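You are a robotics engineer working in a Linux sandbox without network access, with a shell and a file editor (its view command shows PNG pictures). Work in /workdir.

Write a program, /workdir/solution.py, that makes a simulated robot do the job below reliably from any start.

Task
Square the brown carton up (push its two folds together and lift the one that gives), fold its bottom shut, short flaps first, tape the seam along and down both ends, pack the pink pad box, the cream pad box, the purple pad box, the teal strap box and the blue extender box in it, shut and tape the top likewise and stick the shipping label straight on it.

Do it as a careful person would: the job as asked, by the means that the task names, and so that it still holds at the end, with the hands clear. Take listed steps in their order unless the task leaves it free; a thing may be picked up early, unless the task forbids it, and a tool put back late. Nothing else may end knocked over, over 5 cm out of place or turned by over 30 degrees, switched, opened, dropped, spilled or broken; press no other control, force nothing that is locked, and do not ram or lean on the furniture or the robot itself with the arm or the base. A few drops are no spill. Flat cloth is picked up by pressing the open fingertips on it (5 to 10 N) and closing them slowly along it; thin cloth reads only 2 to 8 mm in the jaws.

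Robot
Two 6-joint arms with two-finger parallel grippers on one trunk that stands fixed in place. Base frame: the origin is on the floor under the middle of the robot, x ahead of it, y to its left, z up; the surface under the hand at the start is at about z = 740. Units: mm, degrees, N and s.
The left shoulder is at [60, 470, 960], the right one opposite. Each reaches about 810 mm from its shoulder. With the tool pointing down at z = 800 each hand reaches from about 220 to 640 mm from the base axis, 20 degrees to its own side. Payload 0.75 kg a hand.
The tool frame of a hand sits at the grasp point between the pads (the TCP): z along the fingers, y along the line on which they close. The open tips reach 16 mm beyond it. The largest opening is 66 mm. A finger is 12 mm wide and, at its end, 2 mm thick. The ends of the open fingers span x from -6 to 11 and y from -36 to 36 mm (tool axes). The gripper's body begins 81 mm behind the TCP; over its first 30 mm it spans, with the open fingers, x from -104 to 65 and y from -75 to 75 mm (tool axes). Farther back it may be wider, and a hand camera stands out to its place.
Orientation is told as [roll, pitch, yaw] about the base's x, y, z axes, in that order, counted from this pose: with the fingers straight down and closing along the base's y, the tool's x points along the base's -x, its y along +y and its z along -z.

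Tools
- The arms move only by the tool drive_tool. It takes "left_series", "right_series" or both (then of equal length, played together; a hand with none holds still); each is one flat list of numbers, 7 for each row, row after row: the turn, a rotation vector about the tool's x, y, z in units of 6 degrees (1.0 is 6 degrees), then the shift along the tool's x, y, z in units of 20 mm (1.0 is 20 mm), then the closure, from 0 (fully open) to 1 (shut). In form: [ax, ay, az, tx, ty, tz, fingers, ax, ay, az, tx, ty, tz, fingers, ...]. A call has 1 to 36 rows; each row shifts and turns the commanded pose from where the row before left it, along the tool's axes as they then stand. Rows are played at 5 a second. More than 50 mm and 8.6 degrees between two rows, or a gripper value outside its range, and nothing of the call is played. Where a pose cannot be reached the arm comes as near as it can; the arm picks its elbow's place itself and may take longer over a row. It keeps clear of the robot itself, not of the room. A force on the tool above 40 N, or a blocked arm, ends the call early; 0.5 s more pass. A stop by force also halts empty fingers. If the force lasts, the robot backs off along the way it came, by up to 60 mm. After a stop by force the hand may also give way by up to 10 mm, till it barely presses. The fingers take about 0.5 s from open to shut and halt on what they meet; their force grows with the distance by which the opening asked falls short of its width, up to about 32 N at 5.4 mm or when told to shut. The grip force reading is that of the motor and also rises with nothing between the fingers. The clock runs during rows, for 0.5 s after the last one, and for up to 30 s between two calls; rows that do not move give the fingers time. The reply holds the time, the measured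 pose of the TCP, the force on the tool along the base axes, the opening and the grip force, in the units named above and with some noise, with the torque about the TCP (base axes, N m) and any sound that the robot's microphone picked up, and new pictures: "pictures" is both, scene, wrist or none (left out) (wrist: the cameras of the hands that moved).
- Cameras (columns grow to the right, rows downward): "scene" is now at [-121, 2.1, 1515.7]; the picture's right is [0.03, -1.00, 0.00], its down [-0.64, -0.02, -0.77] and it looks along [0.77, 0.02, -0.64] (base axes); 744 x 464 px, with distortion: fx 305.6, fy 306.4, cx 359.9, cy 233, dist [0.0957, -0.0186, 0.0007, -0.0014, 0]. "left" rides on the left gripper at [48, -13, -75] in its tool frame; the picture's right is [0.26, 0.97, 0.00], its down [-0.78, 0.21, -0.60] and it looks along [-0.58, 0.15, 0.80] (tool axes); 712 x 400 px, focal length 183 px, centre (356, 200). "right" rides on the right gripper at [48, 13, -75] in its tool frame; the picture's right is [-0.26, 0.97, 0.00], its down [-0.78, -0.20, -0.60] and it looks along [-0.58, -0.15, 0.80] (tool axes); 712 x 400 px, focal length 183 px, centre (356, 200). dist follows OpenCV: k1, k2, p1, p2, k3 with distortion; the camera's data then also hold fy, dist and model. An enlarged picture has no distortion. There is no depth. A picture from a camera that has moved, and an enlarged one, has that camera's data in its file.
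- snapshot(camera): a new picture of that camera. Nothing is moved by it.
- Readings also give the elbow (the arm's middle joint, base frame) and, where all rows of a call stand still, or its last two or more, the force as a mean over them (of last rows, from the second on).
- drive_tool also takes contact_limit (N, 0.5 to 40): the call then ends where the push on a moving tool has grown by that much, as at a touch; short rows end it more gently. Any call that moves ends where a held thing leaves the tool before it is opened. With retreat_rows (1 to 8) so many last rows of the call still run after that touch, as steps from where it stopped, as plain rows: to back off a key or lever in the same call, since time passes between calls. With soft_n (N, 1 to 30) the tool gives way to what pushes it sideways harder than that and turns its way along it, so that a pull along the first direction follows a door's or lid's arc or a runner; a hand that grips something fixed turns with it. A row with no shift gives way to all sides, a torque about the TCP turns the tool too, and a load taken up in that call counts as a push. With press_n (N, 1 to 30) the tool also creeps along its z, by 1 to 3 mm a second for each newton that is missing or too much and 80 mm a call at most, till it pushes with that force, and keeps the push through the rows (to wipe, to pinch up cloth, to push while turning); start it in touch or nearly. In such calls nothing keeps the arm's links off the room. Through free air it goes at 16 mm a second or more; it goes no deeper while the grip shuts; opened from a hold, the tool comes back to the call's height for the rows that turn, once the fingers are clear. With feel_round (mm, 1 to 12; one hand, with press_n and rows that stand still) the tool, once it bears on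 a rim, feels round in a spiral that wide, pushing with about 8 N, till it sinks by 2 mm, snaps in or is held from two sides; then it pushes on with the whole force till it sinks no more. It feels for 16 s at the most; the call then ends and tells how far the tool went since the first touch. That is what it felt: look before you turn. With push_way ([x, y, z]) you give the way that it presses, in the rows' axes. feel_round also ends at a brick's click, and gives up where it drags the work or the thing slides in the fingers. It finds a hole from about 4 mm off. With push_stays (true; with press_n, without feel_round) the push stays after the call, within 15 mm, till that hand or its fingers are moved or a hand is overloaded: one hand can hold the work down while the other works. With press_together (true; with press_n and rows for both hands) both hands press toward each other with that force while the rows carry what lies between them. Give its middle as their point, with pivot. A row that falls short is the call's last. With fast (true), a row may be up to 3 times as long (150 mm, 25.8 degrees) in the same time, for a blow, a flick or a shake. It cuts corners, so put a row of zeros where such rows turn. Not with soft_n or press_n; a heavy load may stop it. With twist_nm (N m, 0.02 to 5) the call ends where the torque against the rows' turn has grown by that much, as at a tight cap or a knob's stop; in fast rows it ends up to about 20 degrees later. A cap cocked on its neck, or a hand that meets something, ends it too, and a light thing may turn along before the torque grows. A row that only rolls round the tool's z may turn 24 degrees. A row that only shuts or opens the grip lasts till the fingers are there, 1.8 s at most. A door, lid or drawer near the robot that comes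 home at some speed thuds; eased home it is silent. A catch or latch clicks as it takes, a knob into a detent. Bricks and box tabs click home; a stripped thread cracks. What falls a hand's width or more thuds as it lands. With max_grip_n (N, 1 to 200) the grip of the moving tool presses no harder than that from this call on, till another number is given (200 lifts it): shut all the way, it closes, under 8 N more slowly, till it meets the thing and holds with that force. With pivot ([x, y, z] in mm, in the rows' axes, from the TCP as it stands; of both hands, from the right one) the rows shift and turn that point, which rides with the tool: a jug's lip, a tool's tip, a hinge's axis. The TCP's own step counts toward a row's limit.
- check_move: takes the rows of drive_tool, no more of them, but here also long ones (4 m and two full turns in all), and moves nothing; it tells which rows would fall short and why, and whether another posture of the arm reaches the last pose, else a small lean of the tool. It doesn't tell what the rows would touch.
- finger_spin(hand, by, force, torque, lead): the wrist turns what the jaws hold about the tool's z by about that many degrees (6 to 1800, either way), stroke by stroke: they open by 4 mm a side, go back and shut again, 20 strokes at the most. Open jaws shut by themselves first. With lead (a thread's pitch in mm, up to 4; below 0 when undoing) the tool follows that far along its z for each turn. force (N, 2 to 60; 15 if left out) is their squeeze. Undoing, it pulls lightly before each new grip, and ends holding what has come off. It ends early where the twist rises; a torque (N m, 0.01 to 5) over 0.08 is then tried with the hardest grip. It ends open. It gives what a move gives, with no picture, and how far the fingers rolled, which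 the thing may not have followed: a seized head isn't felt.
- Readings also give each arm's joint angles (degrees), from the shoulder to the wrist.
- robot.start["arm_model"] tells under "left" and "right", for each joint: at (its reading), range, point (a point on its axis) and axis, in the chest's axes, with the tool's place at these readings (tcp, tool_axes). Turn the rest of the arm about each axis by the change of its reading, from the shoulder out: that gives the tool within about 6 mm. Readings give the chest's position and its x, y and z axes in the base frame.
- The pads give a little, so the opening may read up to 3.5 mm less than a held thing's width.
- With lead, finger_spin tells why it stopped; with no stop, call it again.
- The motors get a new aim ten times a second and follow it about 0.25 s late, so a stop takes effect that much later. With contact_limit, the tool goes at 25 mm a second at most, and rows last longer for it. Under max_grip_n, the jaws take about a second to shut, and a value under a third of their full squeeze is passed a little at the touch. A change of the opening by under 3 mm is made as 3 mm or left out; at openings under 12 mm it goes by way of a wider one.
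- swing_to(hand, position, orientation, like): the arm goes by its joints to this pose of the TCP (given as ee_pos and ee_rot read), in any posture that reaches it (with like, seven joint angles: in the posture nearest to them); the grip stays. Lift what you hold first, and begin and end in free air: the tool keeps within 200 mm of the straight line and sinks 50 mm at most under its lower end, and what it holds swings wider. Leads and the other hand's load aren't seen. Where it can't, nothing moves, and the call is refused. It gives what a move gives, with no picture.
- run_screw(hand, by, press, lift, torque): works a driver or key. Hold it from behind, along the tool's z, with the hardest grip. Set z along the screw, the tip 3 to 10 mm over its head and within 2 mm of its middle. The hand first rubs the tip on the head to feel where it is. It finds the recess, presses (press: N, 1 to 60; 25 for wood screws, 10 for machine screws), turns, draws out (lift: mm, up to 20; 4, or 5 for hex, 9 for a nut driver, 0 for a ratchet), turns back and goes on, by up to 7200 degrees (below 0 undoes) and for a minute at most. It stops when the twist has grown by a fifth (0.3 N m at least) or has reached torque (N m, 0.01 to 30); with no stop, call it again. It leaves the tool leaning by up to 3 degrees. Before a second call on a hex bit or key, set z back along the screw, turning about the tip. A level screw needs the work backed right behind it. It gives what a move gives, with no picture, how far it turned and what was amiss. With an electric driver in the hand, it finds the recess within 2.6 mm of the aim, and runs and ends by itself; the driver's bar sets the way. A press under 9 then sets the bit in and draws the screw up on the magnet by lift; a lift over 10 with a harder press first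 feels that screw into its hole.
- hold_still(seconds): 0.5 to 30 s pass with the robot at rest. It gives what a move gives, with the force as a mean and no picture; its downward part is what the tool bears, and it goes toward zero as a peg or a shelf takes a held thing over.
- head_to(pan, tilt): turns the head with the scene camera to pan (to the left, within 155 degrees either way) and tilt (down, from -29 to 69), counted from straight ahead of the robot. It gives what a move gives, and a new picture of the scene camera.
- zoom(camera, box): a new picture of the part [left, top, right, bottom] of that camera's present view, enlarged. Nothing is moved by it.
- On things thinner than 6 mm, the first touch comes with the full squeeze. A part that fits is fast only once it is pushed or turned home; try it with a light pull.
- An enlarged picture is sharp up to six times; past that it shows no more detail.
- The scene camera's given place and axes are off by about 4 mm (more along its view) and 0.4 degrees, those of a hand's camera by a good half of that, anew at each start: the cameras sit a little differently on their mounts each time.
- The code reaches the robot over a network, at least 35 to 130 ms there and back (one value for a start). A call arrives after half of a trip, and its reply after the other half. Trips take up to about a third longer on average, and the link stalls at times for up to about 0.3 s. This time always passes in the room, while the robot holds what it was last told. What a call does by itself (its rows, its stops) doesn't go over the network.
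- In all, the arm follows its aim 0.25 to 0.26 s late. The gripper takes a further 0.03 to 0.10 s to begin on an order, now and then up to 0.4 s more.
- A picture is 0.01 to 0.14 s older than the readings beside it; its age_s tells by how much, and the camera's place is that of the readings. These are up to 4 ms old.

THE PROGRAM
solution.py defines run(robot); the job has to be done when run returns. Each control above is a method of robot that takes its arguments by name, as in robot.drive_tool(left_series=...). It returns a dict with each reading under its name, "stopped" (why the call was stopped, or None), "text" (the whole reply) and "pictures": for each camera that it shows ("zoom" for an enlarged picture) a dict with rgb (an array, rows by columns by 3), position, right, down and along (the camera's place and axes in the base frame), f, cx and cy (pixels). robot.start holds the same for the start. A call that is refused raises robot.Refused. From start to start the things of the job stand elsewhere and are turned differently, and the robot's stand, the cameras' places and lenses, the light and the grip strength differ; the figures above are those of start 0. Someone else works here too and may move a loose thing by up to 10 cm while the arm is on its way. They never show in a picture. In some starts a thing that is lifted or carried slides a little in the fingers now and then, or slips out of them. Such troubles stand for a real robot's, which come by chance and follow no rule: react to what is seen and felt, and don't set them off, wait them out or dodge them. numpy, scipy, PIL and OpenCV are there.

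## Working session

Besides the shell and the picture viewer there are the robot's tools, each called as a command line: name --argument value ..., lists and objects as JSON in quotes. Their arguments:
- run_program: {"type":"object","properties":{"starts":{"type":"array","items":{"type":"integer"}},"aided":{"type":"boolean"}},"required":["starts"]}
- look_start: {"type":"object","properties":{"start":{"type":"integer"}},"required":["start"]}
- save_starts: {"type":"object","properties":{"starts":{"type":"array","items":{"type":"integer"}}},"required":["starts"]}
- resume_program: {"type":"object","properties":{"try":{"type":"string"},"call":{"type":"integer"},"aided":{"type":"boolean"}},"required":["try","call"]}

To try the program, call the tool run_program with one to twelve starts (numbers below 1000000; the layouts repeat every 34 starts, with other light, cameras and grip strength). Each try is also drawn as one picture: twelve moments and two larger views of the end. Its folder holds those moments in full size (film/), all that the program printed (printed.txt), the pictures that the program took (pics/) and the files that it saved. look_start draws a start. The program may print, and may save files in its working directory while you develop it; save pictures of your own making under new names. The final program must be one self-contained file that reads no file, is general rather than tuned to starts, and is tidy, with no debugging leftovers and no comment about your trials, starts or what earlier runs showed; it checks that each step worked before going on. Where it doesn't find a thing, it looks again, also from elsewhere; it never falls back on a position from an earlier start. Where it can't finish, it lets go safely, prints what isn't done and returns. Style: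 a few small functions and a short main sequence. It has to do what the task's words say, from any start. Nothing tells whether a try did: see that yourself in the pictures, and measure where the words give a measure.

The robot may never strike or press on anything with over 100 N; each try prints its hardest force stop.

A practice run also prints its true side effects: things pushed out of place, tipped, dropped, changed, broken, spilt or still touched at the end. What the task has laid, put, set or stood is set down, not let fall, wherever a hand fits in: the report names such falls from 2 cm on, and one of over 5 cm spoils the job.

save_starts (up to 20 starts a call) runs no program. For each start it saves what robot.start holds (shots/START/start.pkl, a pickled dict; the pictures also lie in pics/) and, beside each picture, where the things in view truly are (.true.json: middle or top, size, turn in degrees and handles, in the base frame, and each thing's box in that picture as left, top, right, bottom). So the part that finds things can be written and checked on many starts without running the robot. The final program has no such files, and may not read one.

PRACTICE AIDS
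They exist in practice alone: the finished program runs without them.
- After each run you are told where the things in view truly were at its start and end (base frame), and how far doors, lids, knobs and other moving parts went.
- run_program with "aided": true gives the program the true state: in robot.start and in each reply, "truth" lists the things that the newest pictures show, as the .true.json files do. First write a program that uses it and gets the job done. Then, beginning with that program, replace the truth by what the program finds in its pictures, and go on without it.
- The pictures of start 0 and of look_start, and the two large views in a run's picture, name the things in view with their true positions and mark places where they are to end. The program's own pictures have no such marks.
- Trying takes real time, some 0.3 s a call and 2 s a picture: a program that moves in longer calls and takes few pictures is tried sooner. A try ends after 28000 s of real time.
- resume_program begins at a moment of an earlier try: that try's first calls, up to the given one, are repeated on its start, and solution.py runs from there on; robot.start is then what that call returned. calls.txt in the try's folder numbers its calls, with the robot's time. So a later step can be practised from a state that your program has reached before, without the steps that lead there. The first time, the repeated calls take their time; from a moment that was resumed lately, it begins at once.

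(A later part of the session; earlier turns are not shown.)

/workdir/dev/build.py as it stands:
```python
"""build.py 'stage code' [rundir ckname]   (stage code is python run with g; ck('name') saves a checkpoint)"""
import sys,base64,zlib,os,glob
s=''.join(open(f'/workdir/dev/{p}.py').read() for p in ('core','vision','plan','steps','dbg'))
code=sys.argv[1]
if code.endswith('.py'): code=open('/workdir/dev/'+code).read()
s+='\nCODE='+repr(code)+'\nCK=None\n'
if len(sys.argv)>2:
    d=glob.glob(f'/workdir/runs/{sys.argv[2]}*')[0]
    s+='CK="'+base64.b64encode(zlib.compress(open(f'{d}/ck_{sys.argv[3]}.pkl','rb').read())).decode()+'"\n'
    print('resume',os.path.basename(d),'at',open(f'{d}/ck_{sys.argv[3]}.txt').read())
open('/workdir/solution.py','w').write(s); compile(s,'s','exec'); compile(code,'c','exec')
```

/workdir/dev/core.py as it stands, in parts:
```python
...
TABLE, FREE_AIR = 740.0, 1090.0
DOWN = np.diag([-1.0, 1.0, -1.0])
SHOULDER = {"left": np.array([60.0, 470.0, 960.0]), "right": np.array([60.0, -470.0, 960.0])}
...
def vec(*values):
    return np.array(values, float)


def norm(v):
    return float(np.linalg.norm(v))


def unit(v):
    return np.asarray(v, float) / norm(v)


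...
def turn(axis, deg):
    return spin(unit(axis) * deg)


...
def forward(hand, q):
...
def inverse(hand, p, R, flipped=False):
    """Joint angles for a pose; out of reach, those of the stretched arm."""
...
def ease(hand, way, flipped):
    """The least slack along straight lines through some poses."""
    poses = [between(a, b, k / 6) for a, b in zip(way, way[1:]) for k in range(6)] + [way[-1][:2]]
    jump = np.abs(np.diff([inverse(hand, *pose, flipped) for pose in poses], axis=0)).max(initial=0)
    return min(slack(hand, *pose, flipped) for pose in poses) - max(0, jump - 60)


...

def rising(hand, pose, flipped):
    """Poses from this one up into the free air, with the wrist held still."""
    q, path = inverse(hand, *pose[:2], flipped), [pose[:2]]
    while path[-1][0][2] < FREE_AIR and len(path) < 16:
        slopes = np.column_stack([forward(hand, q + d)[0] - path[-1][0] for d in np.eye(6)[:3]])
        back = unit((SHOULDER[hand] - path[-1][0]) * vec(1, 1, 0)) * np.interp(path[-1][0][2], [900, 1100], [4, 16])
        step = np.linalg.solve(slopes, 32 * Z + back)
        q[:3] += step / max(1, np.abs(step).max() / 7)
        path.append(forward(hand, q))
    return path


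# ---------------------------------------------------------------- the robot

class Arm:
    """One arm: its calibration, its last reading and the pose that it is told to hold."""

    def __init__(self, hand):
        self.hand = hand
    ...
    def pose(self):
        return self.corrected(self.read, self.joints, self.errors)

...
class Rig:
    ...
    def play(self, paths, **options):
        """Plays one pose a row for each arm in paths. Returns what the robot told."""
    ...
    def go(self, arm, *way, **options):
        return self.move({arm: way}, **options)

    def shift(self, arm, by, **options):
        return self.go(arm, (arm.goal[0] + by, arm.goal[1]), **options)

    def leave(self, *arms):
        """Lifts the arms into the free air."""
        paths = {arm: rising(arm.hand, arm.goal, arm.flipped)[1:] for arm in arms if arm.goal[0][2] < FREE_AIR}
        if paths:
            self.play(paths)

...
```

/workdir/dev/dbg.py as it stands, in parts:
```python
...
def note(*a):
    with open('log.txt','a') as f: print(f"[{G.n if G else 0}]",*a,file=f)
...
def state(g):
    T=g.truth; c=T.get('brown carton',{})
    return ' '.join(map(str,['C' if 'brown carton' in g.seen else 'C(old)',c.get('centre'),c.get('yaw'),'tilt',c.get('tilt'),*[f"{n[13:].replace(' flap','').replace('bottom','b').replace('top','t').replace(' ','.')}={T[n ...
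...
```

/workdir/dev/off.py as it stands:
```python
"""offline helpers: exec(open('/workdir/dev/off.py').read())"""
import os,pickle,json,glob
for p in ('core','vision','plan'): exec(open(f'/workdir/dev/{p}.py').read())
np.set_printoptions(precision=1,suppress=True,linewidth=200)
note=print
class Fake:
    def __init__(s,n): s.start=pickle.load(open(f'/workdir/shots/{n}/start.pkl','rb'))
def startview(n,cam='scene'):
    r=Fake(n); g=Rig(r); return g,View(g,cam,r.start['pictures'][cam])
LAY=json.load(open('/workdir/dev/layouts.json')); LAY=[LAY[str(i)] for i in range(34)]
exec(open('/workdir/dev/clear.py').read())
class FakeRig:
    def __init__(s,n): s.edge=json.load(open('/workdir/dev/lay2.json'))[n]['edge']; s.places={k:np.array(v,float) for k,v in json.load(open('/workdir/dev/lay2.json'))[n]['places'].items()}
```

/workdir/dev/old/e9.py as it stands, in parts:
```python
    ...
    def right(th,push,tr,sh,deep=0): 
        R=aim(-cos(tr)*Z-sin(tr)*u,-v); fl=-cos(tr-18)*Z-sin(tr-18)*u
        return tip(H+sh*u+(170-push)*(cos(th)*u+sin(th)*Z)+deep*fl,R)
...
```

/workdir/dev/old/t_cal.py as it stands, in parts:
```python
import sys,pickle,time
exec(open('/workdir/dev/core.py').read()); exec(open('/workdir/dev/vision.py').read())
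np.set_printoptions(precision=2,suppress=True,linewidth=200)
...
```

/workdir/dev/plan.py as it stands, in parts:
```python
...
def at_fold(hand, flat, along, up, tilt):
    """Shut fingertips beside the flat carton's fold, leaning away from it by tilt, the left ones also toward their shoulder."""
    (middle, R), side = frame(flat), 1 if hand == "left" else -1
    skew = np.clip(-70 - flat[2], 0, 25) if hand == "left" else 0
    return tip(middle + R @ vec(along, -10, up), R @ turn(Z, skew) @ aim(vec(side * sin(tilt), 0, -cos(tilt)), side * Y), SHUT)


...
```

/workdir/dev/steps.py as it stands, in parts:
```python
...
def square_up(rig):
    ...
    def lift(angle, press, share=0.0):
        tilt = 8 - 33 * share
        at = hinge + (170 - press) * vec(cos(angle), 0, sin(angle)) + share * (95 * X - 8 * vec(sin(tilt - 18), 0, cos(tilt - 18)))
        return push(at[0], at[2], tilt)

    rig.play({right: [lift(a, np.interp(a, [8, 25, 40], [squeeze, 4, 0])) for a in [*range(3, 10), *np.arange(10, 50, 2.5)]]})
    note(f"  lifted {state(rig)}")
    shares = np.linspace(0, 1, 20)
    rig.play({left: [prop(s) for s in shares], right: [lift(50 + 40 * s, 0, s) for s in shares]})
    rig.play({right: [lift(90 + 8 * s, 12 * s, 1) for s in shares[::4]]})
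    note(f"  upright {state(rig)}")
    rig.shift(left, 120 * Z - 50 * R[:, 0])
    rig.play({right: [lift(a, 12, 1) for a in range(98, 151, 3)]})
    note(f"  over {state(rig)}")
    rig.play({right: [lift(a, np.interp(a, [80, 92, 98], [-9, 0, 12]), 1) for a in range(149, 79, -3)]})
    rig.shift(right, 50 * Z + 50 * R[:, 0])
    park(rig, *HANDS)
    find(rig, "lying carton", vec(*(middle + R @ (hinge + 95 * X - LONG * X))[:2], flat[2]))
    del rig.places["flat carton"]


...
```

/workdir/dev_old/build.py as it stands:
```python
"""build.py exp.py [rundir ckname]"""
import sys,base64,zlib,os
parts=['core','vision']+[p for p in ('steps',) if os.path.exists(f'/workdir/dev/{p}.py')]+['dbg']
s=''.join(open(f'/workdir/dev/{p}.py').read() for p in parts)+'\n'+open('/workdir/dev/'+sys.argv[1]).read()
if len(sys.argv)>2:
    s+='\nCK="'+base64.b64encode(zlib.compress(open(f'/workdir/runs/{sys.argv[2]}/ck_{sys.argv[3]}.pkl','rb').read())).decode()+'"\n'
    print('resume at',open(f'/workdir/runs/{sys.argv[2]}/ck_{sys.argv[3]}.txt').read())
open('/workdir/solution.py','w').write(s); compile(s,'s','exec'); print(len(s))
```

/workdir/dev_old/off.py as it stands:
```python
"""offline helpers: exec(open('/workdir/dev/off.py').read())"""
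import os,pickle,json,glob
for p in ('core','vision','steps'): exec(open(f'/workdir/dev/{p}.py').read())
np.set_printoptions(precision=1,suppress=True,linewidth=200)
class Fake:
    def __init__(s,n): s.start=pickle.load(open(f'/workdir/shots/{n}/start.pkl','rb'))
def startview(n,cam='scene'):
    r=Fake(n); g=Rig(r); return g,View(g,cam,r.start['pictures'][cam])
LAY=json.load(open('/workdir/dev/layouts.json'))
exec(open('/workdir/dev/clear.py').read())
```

run_program --starts '[21,32,3,16]' --aided true

```text
start 21: the program ran to its end; ended at 93 s after 78 calls; force stops 1, the hardest at 40 N; side effects: order carton right is still touched; order carton left is still touched; picture: runs/047_start21/film.png
truly, at the start (base frame, mm): pink pad box middle [385.0, 27.0, 767.0], turned 177.0 degrees; brown carton inside top [391.0, -189.0, 828.0], turned -81.0 degrees; cream pad box middle [530.0, 13.0, 767.0], turned 172.0 degrees; purple pad box middle [349.0, 117.0, 767.0], turned 175.0 degrees; teal strap box middle [471.0, 105.0, 764.0], turned 178.0 degrees; blue extender box middle [583.0, 95.0, 764.0], turned 171.0 degrees; shipping label middle [702.0, -352.0, 815.0], turned -114.0 degrees; brown carton left bottom flap middle [341.0, -162.0, 749.0], turned to 0.0 degrees (shut 90.0, open 0.0); brown carton front bottom flap middle [342.0, -197.0, 742.0], turned to 0.0 degrees (shut 90.0, open 0.0); brown carton left wall middle [429.0, -147.0, 749.0], turned to 2.0 degrees (shut 90.0, open 0.0); brown carton back bottom flap middle [369.0, -365.0, 752.0], turned to 0.0 degrees (shut 90.0, open 0.0); brown carton back wall middle [462.0, -350.0, 752.0], turned to 178.0 degrees (shut 90.0, open 0.0); brown carton left top flap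 middle [518.0, -133.0, 749.0], turned to 0.0 degrees (shut 90.0, open 0.0); brown carton front top flap middle [528.0, -167.0, 742.0], turned to 0.0 degrees (shut 90.0, open 0.0); brown carton back top flap middle [554.0, -335.0, 752.0], turned to 0.0 degrees (shut 90.0, open 0.0); goods board middle [459.0, 63.0, 744.0], turned 85.0 degrees
truly, at the end (base frame, mm): brown carton middle [409.0, -288.0, 756.0], turned -83.0 degrees; pink pad box middle [385.0, 27.0, 767.0], turned 177.0 degrees; brown carton inside top [366.0, -304.0, 842.0], turned -83.0 degrees; cream pad box middle [530.0, 13.0, 767.0], turned 172.0 degrees; purple pad box middle [349.0, 117.0, 767.0], turned 175.0 degrees; teal strap box middle [471.0, 105.0, 764.0], turned 178.0 degrees; blue extender box middle [583.0, 95.0, 764.0], turned 171.0 degrees; shipping label middle [702.0, -352.0, 815.0], turned -114.0 degrees; brown carton left wall middle [388.0, -117.0, 838.0], turned to 134.9 degrees (shut 90.0, open 0.0); brown carton right wall middle [417.0, -356.0, 812.0], turned to 134.9 degrees (shut 90.0, open 0.0); brown carton left bottom flap middle [299.0, -128.0, 838.0], turned to 0.0 degrees (shut 90.0, open 0.0); brown carton right bottom flap middle [328.0, -367.0, 811.0], turned to 0.0 degrees (shut 90.0, open 0.0); brown carton left top flap middle [477.0, -106.0, 838.0], turned to 0.0 degrees (shut 90.0, open 0.0); brown carton back wall middle [396.0, -184.0, 893.0], turned to 45.1 degrees (shut 90.0, open 0.0); brown carton right top flap middle [507.0, -345.0, 811.0], turned to -0.0 degrees (shut 90.0, open 0.0); brown carton back bottom flap middle [303.0, -196.0, 893.0], turned to 0.0 degrees (shut 90.0, open 0.0)
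truly, parts that move: brown carton left bottom flap turns from 90 (shut) to 0 (open) degrees: 0 at the start, 0 to 0 on the way, 0 at the end; brown carton front bottom flap turns from 90 (shut) to 0 (open) degrees: 0 at the start, 0 to 0.5 on the way, 0.5 at the end; brown carton left wall turns from 90 (shut) to 0 (open) degrees: 2 at the start, 2 to 134.9 on the way, 134.9 at the end; brown carton back bottom flap turns from 90 (shut) to 0 (open) degrees: 0 at the start, 0 to 0 on the way, 0 at the end; brown carton back wall turns from 90 (shut) to 0 (open) degrees: 178 at the start, 45.1 to 178 on the way, 45.1 at the end; brown carton left top flap turns from 90 (shut) to 0 (open) degrees: 0 at the start, 0 to 0 on the way, 0 at the end; brown carton front top flap turns from 90 (shut) to 0 (open) degrees: 0 at the start, 0 to 0.2 on the way, 0.2 at the end; brown carton back top flap turns from 90 (shut) to 0 (open) degrees: 0 at the start, 0 to 0 on the way, 0 at the end
EXC Failed('a move was cut short: stopped in row 13 (right hand): the force on the tool passed its limit at 40 N (the readings are from after the stop); the commanded pose is now the measured one')

start 32: the program ran to its end; ended at 61 s after 59 calls; force stops 0; side effects: none; picture: runs/047_start32/film.png
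truly, at the start (base frame, mm): brown carton middle [432.0, -159.0, 742.0], turned -114.0 degrees; pink pad box middle [515.0, 173.0, 767.0], turned 2.0 degrees; brown carton inside top [392.0, -140.0, 828.0], turned -114.0 degrees; cream pad box middle [370.0, 173.0, 767.0], turned -3.0 degrees; purple pad box middle [560.0, 87.0, 767.0], turned 0.0 degrees; teal strap box middle [437.0, 87.0, 764.0], turned 3.0 degrees; blue extender box middle [325.0, 87.0, 764.0], turned -4.0 degrees; shipping label middle [698.0, -383.0, 815.0], turned -75.0 degrees; brown carton back wall middle [362.0, -313.0, 752.0], turned to 178.0 degrees (shut 90.0, open 0.0); brown carton back bottom flap middle [277.0, -275.0, 752.0], turned to 0.0 degrees (shut 90.0, open 0.0); brown carton left wall middle [447.0, -127.0, 749.0], turned to 2.0 degrees (shut 90.0, open 0.0); brown carton back top flap middle [448.0, -352.0, 752.0], turned to 0.0 degrees (shut 90.0, open 0.0); brown carton front bottom flap middle [347.0, -120.0, 742.0], turned to 0.0 degrees (shut 90.0, open 0.0); brown carton left bottom flap middle [365.0, -90.0, 749.0], turned to 0.0 degrees (shut 90.0, open 0.0); brown carton front top flap middle [518.0, -197.0, 742.0], turned to 0.0 degrees (shut 90.0, open 0.0); brown carton left top flap middle [529.0, -164.0, 749.0], turned to 0.0 degrees (shut 90.0, open 0.0)
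truly, at the end (base frame, mm): brown carton middle [405.0, -131.0, 742.0], turned -115.0 degrees; pink pad box middle [515.0, 173.0, 767.0], turned 2.0 degrees; brown carton inside top [364.0, -112.0, 828.0], turned -115.0 degrees; cream pad box middle [370.0, 173.0, 767.0], turned -3.0 degrees; purple pad box middle [560.0, 87.0, 767.0], turned 0.0 degrees; teal strap box middle [437.0, 87.0, 764.0], turned 3.0 degrees; blue extender box middle [325.0, 87.0, 764.0], turned -4.0 degrees; shipping label middle [698.0, -383.0, 815.0], turned -75.0 degrees; brown carton right bottom flap middle [238.0, -280.0, 745.0], turned to -0.0 degrees (shut 90.0, open 0.0); brown carton back bottom flap middle [249.0, -246.0, 752.0], turned to 0.0 degrees (shut 90.0, open 0.0); brown carton back wall middle [334.0, -285.0, 752.0], turned to 178.0 degrees (shut 90.0, open 0.0); goods board middle [445.0, 130.0, 744.0], turned -90.0 degrees; brown carton left bottom flap middle [338.0, -62.0, 749.0], turned to 0.0 degrees (shut 90.0, open 0.0); brown carton left wall middle [420.0, -99.0, 749.0], turned to 2.0 degrees (shut 90.0, open 0.0); brown carton front bottom flap middle [320.0, -92.0, 742.0], turned to 0.1 degrees (shut 90.0, open 0.0); brown carton back top flap middle [420.0, -324.0, 752.0], turned to 0.0 degrees (shut 90.0, open 0.0)
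truly, parts that move: brown carton back wall turns from 90 (shut) to 0 (open) degrees: 178 at the start, 178 to 178 on the way, 178 at the end; brown carton back bottom flap turns from 90 (shut) to 0 (open) degrees: 0 at the start, 0 to 0 on the way, 0 at the end; brown carton left wall turns from 90 (shut) to 0 (open) degrees: 2 at the start, 2 to 2 on the way, 2 at the end; brown carton back top flap turns from 90 (shut) to 0 (open) degrees: 0 at the start, 0 to 0 on the way, 0 at the end; brown carton front bottom flap turns from 90 (shut) to 0 (open) degrees: 0 at the start, 0 to 0.1 on the way, 0.1 at the end; brown carton left bottom flap turns from 90 (shut) to 0 (open) degrees: 0 at the start, 0 to 0 on the way, 0 at the end; brown carton front top flap turns from 90 (shut) to 0 (open) degrees: 0 at the start, 0 to 0.1 on the way, 0.1 at the end; brown carton left top flap turns from 90 (shut) to 0 (open) degrees: 0 at the start, 0 to 0 on the way, 0 at the end
EXC Failed('it found no way there; nothing moved')

start 3: the program ran to its end; ended at 87 s after 73 calls; force stops 1, the hardest at 40 N; side effects: order carton right is still touched; order carton left is still touched; picture: runs/047_start3/film.png
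truly, at the start (base frame, mm): brown carton middle [474.0, -86.0, 742.0], turned -83.0 degrees; pink pad box middle [565.0, 223.0, 767.0], turned 2.0 degrees; brown carton inside top [430.0, -92.0, 828.0], turned -83.0 degrees; cream pad box middle [420.0, 223.0, 767.0], turned -3.0 degrees; purple pad box middle [610.0, 137.0, 767.0], turned 0.0 degrees; teal strap box middle [487.0, 137.0, 764.0], turned 3.0 degrees; blue extender box middle [375.0, 137.0, 764.0], turned -4.0 degrees; shipping label middle [682.0, -334.0, 815.0], turned -95.0 degrees; brown carton front bottom flap middle [381.0, -98.0, 742.0], turned to 0.0 degrees (shut 90.0, open 0.0); brown carton left bottom flap middle [380.0, -63.0, 749.0], turned to 0.0 degrees (shut 90.0, open 0.0); goods board middle [495.0, 180.0, 744.0], turned -90.0 degrees; brown carton back bottom flap middle [403.0, -267.0, 752.0], turned to 0.0 degrees (shut 90.0, open 0.0); brown carton left wall middle [470.0, -51.0, 749.0], turned to 2.0 degrees (shut 90.0, open 0.0); brown carton back wall middle [496.0, -255.0, 752.0], turned to 178.0 degrees (shut 90.0, open 0.0); brown carton left top flap middle [559.0, -40.0, 749.0], turned to 0.0 degrees (shut 90.0, open 0.0); brown carton front top flap middle [567.0, -74.0, 742.0], turned to 0.0 degrees (shut 90.0, open 0.0)
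truly, at the end (base frame, mm): brown carton middle [467.0, -180.0, 756.0], turned -83.0 degrees; pink pad box middle [565.0, 223.0, 767.0], turned 2.0 degrees; brown carton inside top [423.0, -195.0, 842.0], turned -83.0 degrees; cream pad box middle [420.0, 223.0, 767.0], turned -3.0 degrees; purple pad box middle [610.0, 137.0, 767.0], turned 0.0 degrees; teal strap box middle [487.0, 137.0, 764.0], turned 3.0 degrees; blue extender box middle [375.0, 137.0, 764.0], turned -4.0 degrees; shipping label middle [682.0, -334.0, 815.0], turned -95.0 degrees; brown carton left wall middle [446.0, -8.0, 838.0], turned to 135.0 degrees (shut 90.0, open 0.0); brown carton right wall middle [475.0, -247.0, 811.0], turned to 135.0 degrees (shut 90.0, open 0.0); brown carton left bottom flap middle [357.0, -18.0, 838.0], turned to 0.0 degrees (shut 90.0, open 0.0); brown carton right bottom flap middle [385.0, -258.0, 811.0], turned to -0.0 degrees (shut 90.0, open 0.0); brown carton back wall middle [454.0, -75.0, 893.0], turned to 45.0 degrees (shut 90.0, open 0.0); brown carton left top flap middle [536.0, 3.0, 838.0], turned to 0.0 degrees (shut 90.0, open 0.0); brown carton right top flap middle [564.0, -237.0, 811.0], turned to -0.0 degrees (shut 90.0, open 0.0); brown carton back bottom flap middle [361.0, -86.0, 893.0], turned to 0.0 degrees (shut 90.0, open 0.0)
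truly, parts that move: brown carton front bottom flap turns from 90 (shut) to 0 (open) degrees: 0 at the start, 0 to 0.1 on the way, 0.1 at the end; brown carton left bottom flap turns from 90 (shut) to 0 (open) degrees: 0 at the start, 0 to 0 on the way, 0 at the end; brown carton back bottom flap turns from 90 (shut) to 0 (open) degrees: 0 at the start, 0 to 0 on the way, 0 at the end; brown carton left wall turns from 90 (shut) to 0 (open) degrees: 2 at the start, 2 to 135 on the way, 135 at the end; brown carton back wall turns from 90 (shut) to 0 (open) degrees: 178 at the start, 45 to 178 on the way, 45 at the end; brown carton left top flap turns from 90 (shut) to 0 (open) degrees: 0 at the start, 0 to 0 on the way, 0 at the end; brown carton front top flap turns from 90 (shut) to 0 (open) degrees: 0 at the start, 0 to 0 on the way, 0 at the end; brown carton right bottom flap turns from 90 (shut) to 0 (open) degrees: -0 at the start, -0 to -0 on the way, -0 at the end
EXC Failed('a move was cut short: stopped in row 14 (right hand): the force on the tool passed its limit at 40 N (the readings are from after the stop); the commanded pose is now the measured one')

start 16: the program ran to its end; ended at 91 s after 75 calls; force stops 1, the hardest at 40 N; side effects: order carton right is still touched; order carton left is still touched; picture: runs/047_start16/film.png
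truly, at the start (base frame, mm): brown carton middle [368.0, 72.0, 742.0], turned -81.0 degrees; pink pad box middle [360.0, 280.0, 767.0], turned 177.0 degrees; brown carton inside top [324.0, 65.0, 828.0], turned -81.0 degrees; cream pad box middle [505.0, 267.0, 767.0], turned 172.0 degrees; purple pad box middle [323.0, 370.0, 767.0], turned 175.0 degrees; teal strap box middle [445.0, 359.0, 764.0], turned 178.0 degrees; blue extender box middle [557.0, 349.0, 764.0], turned 171.0 degrees; shipping label middle [607.0, -150.0, 815.0], turned -128.0 degrees; goods board middle [434.0, 317.0, 744.0], turned 85.0 degrees; brown carton back bottom flap middle [302.0, -110.0, 752.0], turned to 0.0 degrees (shut 90.0, open 0.0); brown carton front bottom flap middle [275.0, 58.0, 742.0], turned to 0.0 degrees (shut 90.0, open 0.0); brown carton back wall middle [395.0, -95.0, 752.0], turned to 178.0 degrees (shut 90.0, open 0.0); brown carton left bottom flap middle [273.0, 93.0, 749.0], turned to 0.0 degrees (shut 90.0, open 0.0); brown carton left wall middle [362.0, 107.0, 749.0], turned to 2.0 degrees (shut 90.0, open 0.0); brown carton back top flap middle [487.0, -80.0, 752.0], turned to 0.0 degrees (shut 90.0, open 0.0); brown carton front top flap middle [460.0, 87.0, 742.0], turned to 0.0 degrees (shut 90.0, open 0.0)
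truly, at the end (base frame, mm): brown carton middle [394.0, -64.0, 756.0], turned -80.0 degrees; pink pad box middle [360.0, 280.0, 767.0], turned 177.0 degrees; brown carton inside top [352.0, -83.0, 842.0], turned -80.0 degrees; cream pad box middle [505.0, 267.0, 767.0], turned 172.0 degrees; purple pad box middle [323.0, 370.0, 767.0], turned 175.0 degrees; teal strap box middle [445.0, 359.0, 764.0], turned 178.0 degrees; blue extender box middle [557.0, 349.0, 764.0], turned 171.0 degrees; shipping label middle [607.0, -150.0, 815.0], turned -128.0 degrees; brown carton left wall middle [363.0, 106.0, 838.0], turned to 135.0 degrees (shut 90.0, open 0.0); brown carton right wall middle [406.0, -132.0, 812.0], turned to 135.0 degrees (shut 90.0, open 0.0); brown carton left bottom flap middle [275.0, 90.0, 838.0], turned to 0.0 degrees (shut 90.0, open 0.0); brown carton right bottom flap middle [317.0, -148.0, 811.0], turned to -0.0 degrees (shut 90.0, open 0.0); brown carton back wall middle [375.0, 38.0, 894.0], turned to 45.0 degrees (shut 90.0, open 0.0); brown carton left top flap middle [452.0, 121.0, 839.0], turned to 0.0 degrees (shut 90.0, open 0.0); brown carton right top flap middle [494.0, -116.0, 811.0], turned to -0.0 degrees (shut 90.0, open 0.0); brown carton back bottom flap middle [283.0, 22.0, 894.0], turned to 0.0 degrees (shut 90.0, open 0.0)
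truly, parts that move: brown carton back bottom flap turns from 90 (shut) to 0 (open) degrees: 0 at the start, 0 to 0 on the way, 0 at the end; brown carton front bottom flap turns from 90 (shut) to 0 (open) degrees: 0 at the start, 0 to 0.7 on the way, 0.7 at the end; brown carton back wall turns from 90 (shut) to 0 (open) degrees: 178 at the start, 45 to 178 on the way, 45 at the end; brown carton left bottom flap turns from 90 (shut) to 0 (open) degrees: 0 at the start, 0 to 0 on the way, 0 at the end; brown carton left wall turns from 90 (shut) to 0 (open) degrees: 2 at the start, 2 to 135 on the way, 135 at the end; brown carton back top flap turns from 90 (shut) to 0 (open) degrees: 0 at the start, 0 to 0 on the way, 0 at the end; brown carton front top flap turns from 90 (shut) to 0 (open) degrees: 0 at the start, 0 to 0.1 on the way, 0.1 at the end; brown carton right bottom flap turns from 90 (shut) to 0 (open) degrees: -0 at the start, -0 to -0 on the way, -0 at the end
EXC Failed('a move was cut short: stopped in row 12 (right hand): the force on the tool passed its limit at 40 N (the readings are from after the stop); the commanded pose is now the measured one')
```

```bash
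cd /workdir; grep -v "^\[.*locate" runs/047_start21/log.txt | cut -c1-330 | head -40; grep locate runs/047_start16/log.txt | cut -c1-120; tail -22 runs/047_start32/log.txt | cut -c1-250
```

```text
[35]   calibrate [0.94, 0.89, 0.9, 0.93, 0.93, 0.87, 0.91, 0.9, 0.93] [ 453.7 -262.1  -80.5    0.1    0.1   -0.3    0.5   -2.4    7.9    1.2   -0.2   -0.2   -1.5    1.5   -0.7   -0.3    0.4    0.4    0.2   -0.    -0.    -0.2    0.2   -0.3    0.    -0.3    0.1    1.1
   -1.7    2.    -1.5   -0.2    1.3    0.1   -0.1   -0.1   -0.8   -0.1   -4.1]
[51] CK cal t=45.3 C [435.0, -182.0, 742.0] -81.0 tilt 0 back.wall=178 left.wall=2
[52]   best (np.float64(1.325297775345529), array([ 392.9, -262.2,  -80.4]))
[72]   fold [198.6  -9.4   4.2]
[73]   lifted C [382.0, -171.0, 743.0] -83.0 tilt 0 back.wall=134 left.wall=46
[75]   upright C [395.0, -263.0, 745.0] -81.0 tilt 2 back.wall=83 left.wall=97
[77]   ! drive_tool ['stopped in row 13 (right hand): the force on the tool passed its limit at 40 N (the readings are from after the stop); the commanded pose is now the measured one']
[77] EXC Traceback (most recent call last):
  File "solution.py", line 985, in run
    try: exec(CODE,env)
         ~~~~^^^^^^^^^^
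  File "<string>", line 1, in <module>
  File "solution.py", line 895, in square_up
    rig.play({right: [lift(a, 12, 1) for a in range(98, 151, 3)]})
    ~~~~~~~~^^^^^^^^^^^^^^^^^^^^^^^^^^^^^^^^^^^^^^^^^^^^^^^^^^^^^^
  File "solution.py", line 236, in play
    text += self.drive(paths, "drive_tool", **series, **options)
            ~~~~~~~~~~^^^^^^^^^^^^^^^^^^^^^^^^^^^^^^^^^^^^^^^^^^
  File "solution.py", line 199, in drive
    raise Failed(f"a move was cut short: {reply['stopped'] or 'out of reach'}")
<run_path>.Failed: a move was cut short: stopped in row 13 (right hand): the force on the tool passed its limit at 40 N (the readings are from after the stop); the commanded pose is now the measured one

[77] at exc L p[372.9 -68.2 870. ] e[ 13.2  16.4 -10.3] er[1.9 0.2 0.8] F[ 3. -2.  0.] w0.0 R p[ 404.7 -314.5  882.9] e[0. 0. 0.] er[0. 0. 0.] F[5. 4. 0.] w0.0
[77] C [409.0, -288.0, 756.0] -83.0 tilt 7 back.wall=45 left.wall=135
[6]   locate flat carton scene [378.3 -11.6 -80.9] score 0.94 match 0.96
[38]   locate flat carton scene [378.1 -11.2 -81. ] score 0.95 match 0.92
[40]   locate flat carton scene [378.5 -10.6 -81. ] score 0.94 match 0.94
[41]   locate goods board scene [435.6 321.   -5. ] score 0.57 match 0.71
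[42]   locate pink scene [361. 283.  -3.] score 0.94 match 1.00
[43]   locate cream scene [506.4 270.2  -8. ] score 0.87 match 1.00
[44]   locate purple scene [323.5 373.4  -4.9] score 0.84 match 1.00
[45]   locate teal scene [446.4 362.7  -1.7] score 0.77 match 0.70
[46]   locate blue scene [559.6 352.6  -8.8] score 0.87 match 1.00
[47]   locate tape gun scene [ 449.9 -375.1    2.2] score 0.84 match 0.95
[48]   locate label scene [ 606.1 -149.6  -37.5] score 0.86 match 0.97
[49]   locate flat carton scene [378.6 -10.6 -81. ] score 0.94 match 0.94
[52]   locate flat carton scene [378.5 -10.7 -81. ] score 0.82 match 0.92
[57]   locate flat carton scene [365.5 -42.6 -81.3] score 0.94 match 0.89
[63]   locate flat carton scene [365.3 -42.5 -81.3] score 0.91 match 0.87
[46]   best (np.float64(8.33755527351407), array([ 368. , -208.1, -114.3]))
[49]   locate flat carton scene [ 400.4 -233.6 -114.3] score 0.84 match 0.76
[54]   locate flat carton scene [ 372.6 -205.6 -114.5] score 0.89 match 0.74
[57] REFUSED swing_to it found no way there; nothing moved
[57] EXC     ~~~~~~~~~^^^^^^^^^^^^^^^^^^^^^^^^^^^^^^^^^^^^^^^^^^^^^^^^^^^^^^^^^^^^^^^^^^^^^^^^^^^^^^^^^^^^^^^^^^^^^^^^^^^^^^^^^^^^^^^^^^^^^^^^^^^^
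  File "solution.py", line 270, in enter
    self.swing(arm, *paths[arm][0][:2], flipped)
    ~~~~~~~~~~^^^^^^^^^^^^^^^^^^^^^^^^^^^^^^^^^^
  File "solution.py", line 219, in swing
    self.drive([arm], "swing_to", hand=arm.hand, position=arm.told[0].tolist(), orientation=angles.tolist(), like=like.tolist())
    ~~~~~~~~~~^^^^^^^^^^^^^^^^^^^^^^^^^^^^^^^^^^^^^^^^^^^^^^^^^^^^^^^^^^^^^^^^^^^^^^^^^^^^^^^^^^^^^^^^^^^^^^^^^^^^^^^^^^^^^^^^^^
  File "solution.py", line 197, in drive
    reply = self.call(name, **args)
  File "solution.py", line 947, in call
    try: r=super().call(name,**kw)
           ~~~~~~~~~~~~^^^^^^^^^^^
  File "solution.py", line 188, in call
    raise Failed(str(refusal)) from None
<run_path>.Failed: it found no way there; nothing moved

[57] at exc L p[ 391.8   68.5 1123.4] e[-0.2 -1.2  2.6] er[-0.2 -0.2 -0.2] F[-7.  7. -3.] w66.1 R p[  62.5 -347.8  967.7] e[0. 0. 0.] er[0. 0. 0.] F[-1.  6.  6.] w66.1
[57] C [405.0, -131.0, 742.0] -115.0 tilt 0 back.wall=178 left.wall=2
```

View /workdir/runs/047_start21/film.png

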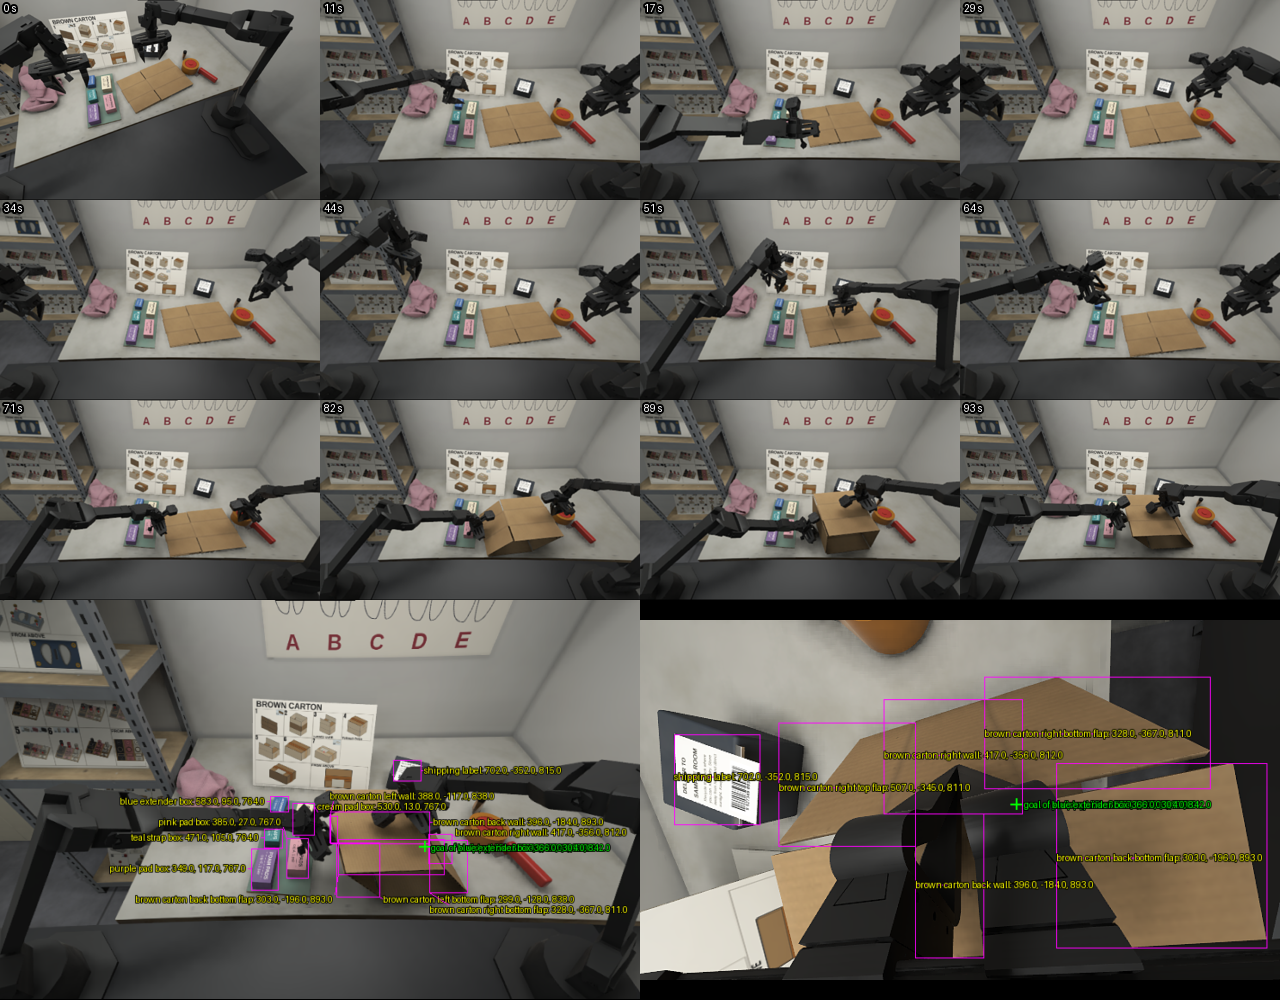

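```bash
cd /workdir; cat > /tmp/a.py <<'EOF'
exec(open('/workdir/dev/off.py').read())
flat=vec(372.6,-205.6,-114.5)
push = lambda along, up=5, tilt=8: at_fold("right", flat, along, up, tilt)
way=[push(216, 55), push(200), push(130, 170, -25), push(10, 80, -25)]
for f in (0,1):
    print(f,ease('right',way,f),[inverse('right',*w[:2],f) for w in way])
    top=rising('right',way[0],f)[-1]; print(top[0],inverse('right',*top,f))
print(inverse('right',vec(220,-400,1100),turn(Z,20)@DOWN))
print(way[0][1])
EOF
python3 /tmp/a.py; tail -5 runs/047_start32/calls.txt | cut -c1-400
```

```text
0 10.193800585553339 [array([ 12.5,  -2.7, 150.4,  13.6,  28.1, -64.8]), array([ 15.9,  11.4, 149.5,  23.9,  15.2, -72.5]), array([ 39.1,   8.9, 109.2, -10.9,  84.6, -23.2]), array([ 45.4,  35.5,  85.3,  -8.4,  82.9, -17.3])]
[ 221.3 -416.  1034.9] [-169.   -70.2  173.8  -20.6  161.6  107.6]
1 -295.2612113390711 [array([  12.5,   -2.7,  150.4, -166.4,  -28.1,  115.2]), array([  15.9,   11.4,  149.5, -156.1,  -15.2,  107.5]), array([ 39.1,   8.9, 109.2, 169.1, -84.6, 156.8]), array([ 45.4,  35.5,  85.3, 171.6, -82.9, 162.7])]
[ 221.3 -416.  1034.9] [-169.   -70.2  173.8  159.4 -161.6  -72.4]
[ 23.6 -34.3 113.1   0.  101.2   3.6]
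[[-0.4 -0.9  0.1]
 [-0.9  0.4  0.1]
 [-0.1  0.  -1. ]]
54 53.6 s zoom
55 55.4 s swing_to
56 57.5 s swing_to
57 60.6 s swing_to
58 60.8 s snapshot
```

```bash
cd /workdir; python3 - <<'EOF'
import re
s=open('dev/core.py').read()
old=s[s.index('def rising('):s.index('# ---------------------------------------------------------------- the robot')]
new='''def rising(hand, pose, flipped):
    """Poses from this one up into the free air: straight up if the arm can do that, else with the wrist held still."""
    path = [(pose[0] + up * Z, pose[1]) for up in np.arange(0, max(1, FREE_AIR + 35 - pose[0][2]), 35)]
    if ease(hand, [path[0], path[-1]], flipped) > 8:
        return path
    q, path = inverse(hand, *pose[:2], flipped), path[:1]
    while path[-1][0][2] < FREE_AIR and len(path) < 16:
        p = path[-1][0]
        slopes = np.column_stack([forward(hand, q + d)[0] - p for d in np.eye(6)[:3]])
        out = (p - SHOULDER[hand]) * vec(1, 1, 0)
        drift = np.clip(35 - norm(out) / 10, -16, 16) * np.interp(p[2], [900, 1100], [0.25, 1])
        step = np.linalg.solve(slopes, 32 * Z + drift * unit(out))
        q[:3] += step / max(1, np.abs(step).max() / 7)
        path.append(forward(hand, q))
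    return path


'''
open('dev/core.py','w').write(s.replace(old,new))
s=open('dev/steps.py').read()
s=s.replace('''    rig.shift(left, 120 * Z - 50 * R[:, 0])
    rig.play({right: [lift(a, 12, 1) for a in range(98, 151, 3)]})
    note(f"  over {state(rig)}")
    rig.play({right: [lift(a, np.interp(a, [80, 92, 98], [-9, 0, 12]), 1) for a in range(149, 79, -3)]})
''','''    rig.shift(left, 120 * Z - 60 * R[:, 0])
    rig.leave(left)
    for b in (110, 122, 128, 134, 137):
        rig.go(right, *[lift(a, 12, 1) for a in (b - 2, b)], step=8)
        note(f"  over {b} {state(rig)} {right.force} {right.pose[0] - right.goal[0]}")
    rig.play({right: [lift(a, np.interp(a, [80, 92, 98], [-9, 0, 12]), 1) for a in range(137, 79, -3)]})
''')
open('dev/steps.py','w').write(s)
EOF
python3 dev/build.py "calibrate(g); survey(g); ck('cal'); square_up(g); ck('sq'); turn_bottom_up(g); ck('up')"
```

```text
(no output)
```

run_program --starts '[21,32,3]' --aided true

```text
start 21: the program ran to its end; ended at 131 s after 104 calls; force stops 1, the hardest at 47 N; side effects: order gun is still touched; picture: runs/048_start21/film.png
truly, at the start (base frame, mm): pink pad box middle [385.0, 27.0, 767.0], turned 177.0 degrees; brown carton inside top [391.0, -189.0, 828.0], turned -81.0 degrees; cream pad box middle [530.0, 13.0, 767.0], turned 172.0 degrees; purple pad box middle [349.0, 117.0, 767.0], turned 175.0 degrees; teal strap box middle [471.0, 105.0, 764.0], turned 178.0 degrees; blue extender box middle [583.0, 95.0, 764.0], turned 171.0 degrees; shipping label middle [702.0, -352.0, 815.0], turned -114.0 degrees; brown carton left bottom flap middle [341.0, -162.0, 749.0], turned to 0.0 degrees (shut 90.0, open 0.0); brown carton front bottom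 flap middle [342.0, -197.0, 742.0], turned to 0.0 degrees (shut 90.0, open 0.0); brown carton left wall middle [429.0, -147.0, 749.0], turned to 2.0 degrees (shut 90.0, open 0.0); brown carton back bottom flap middle [369.0, -365.0, 752.0], turned to 0.0 degrees (shut 90.0, open 0.0); brown carton back wall middle [462.0, -350.0, 752.0], turned to 178.0 degrees (shut 90.0, open 0.0); brown carton left top flap middle [518.0, -133.0, 749.0], turned to 0.0 degrees (shut 90.0, open 0.0); brown carton front top flap middle [528.0, -167.0, 742.0], turned to 0.0 degrees (shut 90.0, open 0.0); brown carton back top flap middle [554.0, -335.0, 752.0], turned to 0.0 degrees (shut 90.0, open 0.0); goods board middle [459.0, 63.0, 744.0], turned 85.0 degrees
truly, at the end (base frame, mm): brown carton middle [395.0, -252.0, 742.0], turned -82.0 degrees; pink pad box middle [385.0, 27.0, 767.0], turned 177.0 degrees; cream pad box middle [530.0, 13.0, 767.0], turned 172.0 degrees; purple pad box middle [349.0, 117.0, 767.0], turned 175.0 degrees; teal strap box middle [471.0, 105.0, 764.0], turned 178.0 degrees; blue extender box middle [583.0, 95.0, 764.0], turned 171.0 degrees; shipping label middle [702.0, -352.0, 815.0], turned -114.0 degrees; brown carton left wall middle [381.0, -146.0, 828.0], turned to 80.1 degrees (shut 90.0, open 0.0); brown carton right wall middle [412.0, -388.0, 827.0], turned to 80.1 degrees (shut 90.0, open 0.0); brown carton left bottom flap middle [291.0, -158.0, 828.0], turned to 0.0 degrees (shut 90.0, open 0.0); brown carton left top flap middle [470.0, -134.0, 828.0], turned to 0.0 degrees (shut 90.0, open 0.0); brown carton right top flap middle [502.0, -376.0, 827.0], turned to -0.0 degrees (shut 90.0, open 0.0); brown carton right bottom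 flap middle [323.0, -399.0, 827.0], turned to -0.0 degrees (shut 90.0, open 0.0); red tape gun middle [451.0, -559.0, 769.0], turned 18.0 degrees; brown carton back wall middle [398.0, -281.0, 913.0], turned to 99.9 degrees (shut 90.0, open 0.0); brown carton back top flap middle [491.0, -269.0, 913.0], turned to 0.0 degrees (shut 90.0, open 0.0)
truly, parts that move: brown carton left bottom flap turns from 90 (shut) to 0 (open) degrees: 0 at the start, 0 to 0 on the way, 0 at the end; brown carton front bottom flap turns from 90 (shut) to 0 (open) degrees: 0 at the start, 0 to 0.1 on the way, 0.1 at the end; brown carton left wall turns from 90 (shut) to 0 (open) degrees: 2 at the start, 2 to 135 on the way, 80.1 at the end; brown carton back bottom flap turns from 90 (shut) to 0 (open) degrees: 0 at the start, 0 to 0 on the way, 0 at the end; brown carton back wall turns from 90 (shut) to 0 (open) degrees: 178 at the start, 45 to 178 on the way, 99.9 at the end; brown carton left top flap turns from 90 (shut) to 0 (open) degrees: 0 at the start, 0 to 0 on the way, 0 at the end; brown carton front top flap turns from 90 (shut) to 0 (open) degrees: 0 at the start, 0 to 0.2 on the way, 0.2 at the end; brown carton back top flap turns from 90 (shut) to 0 (open) degrees: 0 at the start, 0 to 0 on the way, 0 at the end
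EXC Failed('a move was cut short: stopped in row 2 (right hand): the force on the tool passed its limit at 47 N (the readings are from after the stop); the commanded pose is now the measured one')

start 32: the program ran to its end; ended at 114 s after 95 calls; force stops 0; side effects: none; picture: runs/048_start32/film.png
truly, at the start (base frame, mm): brown carton middle [432.0, -159.0, 742.0], turned -114.0 degrees; pink pad box middle [515.0, 173.0, 767.0], turned 2.0 degrees; brown carton inside top [392.0, -140.0, 828.0], turned -114.0 degrees; cream pad box middle [370.0, 173.0, 767.0], turned -3.0 degrees; purple pad box middle [560.0, 87.0, 767.0], turned 0.0 degrees; teal strap box middle [437.0, 87.0, 764.0], turned 3.0 degrees; blue extender box middle [325.0, 87.0, 764.0], turned -4.0 degrees; shipping label middle [698.0, -383.0, 815.0], turned -75.0 degrees; brown carton back wall middle [362.0, -313.0, 752.0], turned to 178.0 degrees (shut 90.0, open 0.0); brown carton back bottom flap middle [277.0, -275.0, 752.0], turned to 0.0 degrees (shut 90.0, open 0.0); brown carton left wall middle [447.0, -127.0, 749.0], turned to 2.0 degrees (shut 90.0, open 0.0); brown carton back top flap middle [448.0, -352.0, 752.0], turned to 0.0 degrees (shut 90.0, open 0.0); brown carton front bottom flap middle [347.0, -120.0, 742.0], turned to 0.0 degrees (shut 90.0, open 0.0); brown carton left bottom flap middle [365.0, -90.0, 749.0], turned to 0.0 degrees (shut 90.0, open 0.0); brown carton front top flap middle [518.0, -197.0, 742.0], turned to 0.0 degrees (shut 90.0, open 0.0); brown carton left top flap middle [529.0, -164.0, 749.0], turned to 0.0 degrees (shut 90.0, open 0.0)
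truly, at the end (base frame, mm): brown carton middle [399.0, -155.0, 742.0], turned -114.0 degrees; pink pad box middle [519.0, 176.0, 767.0], turned 1.0 degrees; brown carton inside top [358.0, -137.0, 828.0], turned -114.0 degrees; cream pad box middle [374.0, 179.0, 767.0], turned -4.0 degrees; purple pad box middle [562.0, 90.0, 767.0], turned -1.0 degrees; teal strap box middle [439.0, 93.0, 764.0], turned 2.0 degrees; blue extender box middle [327.0, 95.0, 764.0], turned -5.0 degrees; shipping label middle [698.0, -383.0, 815.0], turned -75.0 degrees; brown carton back bottom flap middle [243.0, -271.0, 751.0], turned to 0.3 degrees (shut 90.0, open 0.0); brown carton back wall middle [329.0, -310.0, 752.0], turned to 178.0 degrees (shut 90.0, open 0.0); brown carton back top flap middle [415.0, -348.0, 751.0], turned to 0.2 degrees (shut 90.0, open 0.0); red tape gun middle [442.0, -552.0, 769.0], turned 8.0 degrees
truly, parts that move: brown carton back wall turns from 90 (shut) to 0 (open) degrees: 178 at the start, 178 to 178 on the way, 178 at the end; brown carton back bottom flap turns from 90 (shut) to 0 (open) degrees: 0 at the start, 0 to 0.3 on the way, 0.3 at the end; brown carton left wall turns from 90 (shut) to 0 (open) degrees: 2 at the start, 2 to 2 on the way, 2 at the end; brown carton back top flap turns from 90 (shut) to 0 (open) degrees: 0 at the start, 0 to 0.2 on the way, 0.2 at the end; brown carton front bottom flap turns from 90 (shut) to 0 (open) degrees: 0 at the start, 0 to 0.3 on the way, 0.3 at the end; brown carton left bottom flap turns from 90 (shut) to 0 (open) degrees: 0 at the start, -0.1 to 0 on the way, -0.1 at the end; brown carton front top flap turns from 90 (shut) to 0 (open) degrees: 0 at the start, 0 to 0 on the way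, 0 at the end; brown carton left top flap turns from 90 (shut) to 0 (open) degrees: 0 at the start, 0 to 0 on the way, 0 at the end
EXC Failed('the lying carton was not found')

start 3: the program ran to its end; ended at 80 s after 71 calls; force stops 1, the hardest at 40 N; side effects: none; picture: runs/048_start3/film.png
truly, at the start (base frame, mm): brown carton middle [474.0, -86.0, 742.0], turned -83.0 degrees; pink pad box middle [565.0, 223.0, 767.0], turned 2.0 degrees; brown carton inside top [430.0, -92.0, 828.0], turned -83.0 degrees; cream pad box middle [420.0, 223.0, 767.0], turned -3.0 degrees; purple pad box middle [610.0, 137.0, 767.0], turned 0.0 degrees; teal strap box middle [487.0, 137.0, 764.0], turned 3.0 degrees; blue extender box middle [375.0, 137.0, 764.0], turned -4.0 degrees; shipping label middle [682.0, -334.0, 815.0], turned -95.0 degrees; brown carton front bottom flap middle [381.0, -98.0, 742.0], turned to 0.0 degrees (shut 90.0, open 0.0); brown carton left bottom flap middle [380.0, -63.0, 749.0], turned to 0.0 degrees (shut 90.0, open 0.0); goods board middle [495.0, 180.0, 744.0], turned -90.0 degrees; brown carton back bottom flap middle [403.0, -267.0, 752.0], turned to 0.0 degrees (shut 90.0, open 0.0); brown carton left wall middle [470.0, -51.0, 749.0], turned to 2.0 degrees (shut 90.0, open 0.0); brown carton back wall middle [496.0, -255.0, 752.0], turned to 178.0 degrees (shut 90.0, open 0.0); brown carton left top flap middle [559.0, -40.0, 749.0], turned to 0.0 degrees (shut 90.0, open 0.0); brown carton front top flap middle [567.0, -74.0, 742.0], turned to 0.0 degrees (shut 90.0, open 0.0)
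truly, at the end (base frame, mm): brown carton middle [447.0, -87.0, 742.0], turned -83.0 degrees; pink pad box middle [565.0, 223.0, 767.0], turned 2.0 degrees; brown carton inside top [403.0, -93.0, 829.0], turned -83.0 degrees; cream pad box middle [420.0, 223.0, 767.0], turned -3.0 degrees; purple pad box middle [610.0, 137.0, 767.0], turned 0.0 degrees; teal strap box middle [487.0, 137.0, 764.0], turned 3.0 degrees; blue extender box middle [375.0, 137.0, 764.0], turned -4.0 degrees; shipping label middle [682.0, -334.0, 815.0], turned -95.0 degrees; brown carton left wall middle [443.0, -52.0, 751.0], turned to 3.5 degrees (shut 90.0, open 0.0); brown carton left bottom flap middle [353.0, -64.0, 751.0], turned to 0.0 degrees (shut 90.0, open 0.0); brown carton left top flap middle [532.0, -41.0, 751.0], turned to 0.0 degrees (shut 90.0, open 0.0); goods board middle [495.0, 180.0, 744.0], turned -90.0 degrees; brown carton front bottom flap middle [354.0, -99.0, 742.0], turned to 0.1 degrees (shut 90.0, open 0.0); brown carton back wall middle [468.0, -256.0, 756.0], turned to 176.5 degrees (shut 90.0, open 0.0); brown carton front top flap middle [540.0, -76.0, 742.0], turned to 0.2 degrees (shut 90.0, open 0.0); brown carton right bottom flap middle [383.0, -302.0, 747.0], turned to -0.1 degrees (shut 90.0, open 0.0)
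truly, parts that move: brown carton front bottom flap turns from 90 (shut) to 0 (open) degrees: 0 at the start, 0 to 0.1 on the way, 0.1 at the end; brown carton left bottom flap turns from 90 (shut) to 0 (open) degrees: 0 at the start, 0 to 0 on the way, 0 at the end; brown carton back bottom flap turns from 90 (shut) to 0 (open) degrees: 0 at the start, 0 to 0 on the way, 0 at the end; brown carton left wall turns from 90 (shut) to 0 (open) degrees: 2 at the start, 2 to 25.7 on the way, 3.5 at the end; brown carton back wall turns from 90 (shut) to 0 (open) degrees: 178 at the start, 154.3 to 178 on the way, 176.5 at the end; brown carton left top flap turns from 90 (shut) to 0 (open) degrees: 0 at the start, 0 to 0 on the way, 0 at the end; brown carton front top flap turns from 90 (shut) to 0 (open) degrees: 0 at the start, 0 to 0.2 on the way, 0.2 at the end; brown carton right bottom flap turns from 90 (shut) to 0 (open) degrees: -0 at the start, -0.1 to -0 on the way, -0.1 at the end
EXC Failed('a move was cut short: stopped in row 9 (left hand): the force on the tool passed its limit at 40 N (the readings are from after the stop); the commanded pose is now the measured one')
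```

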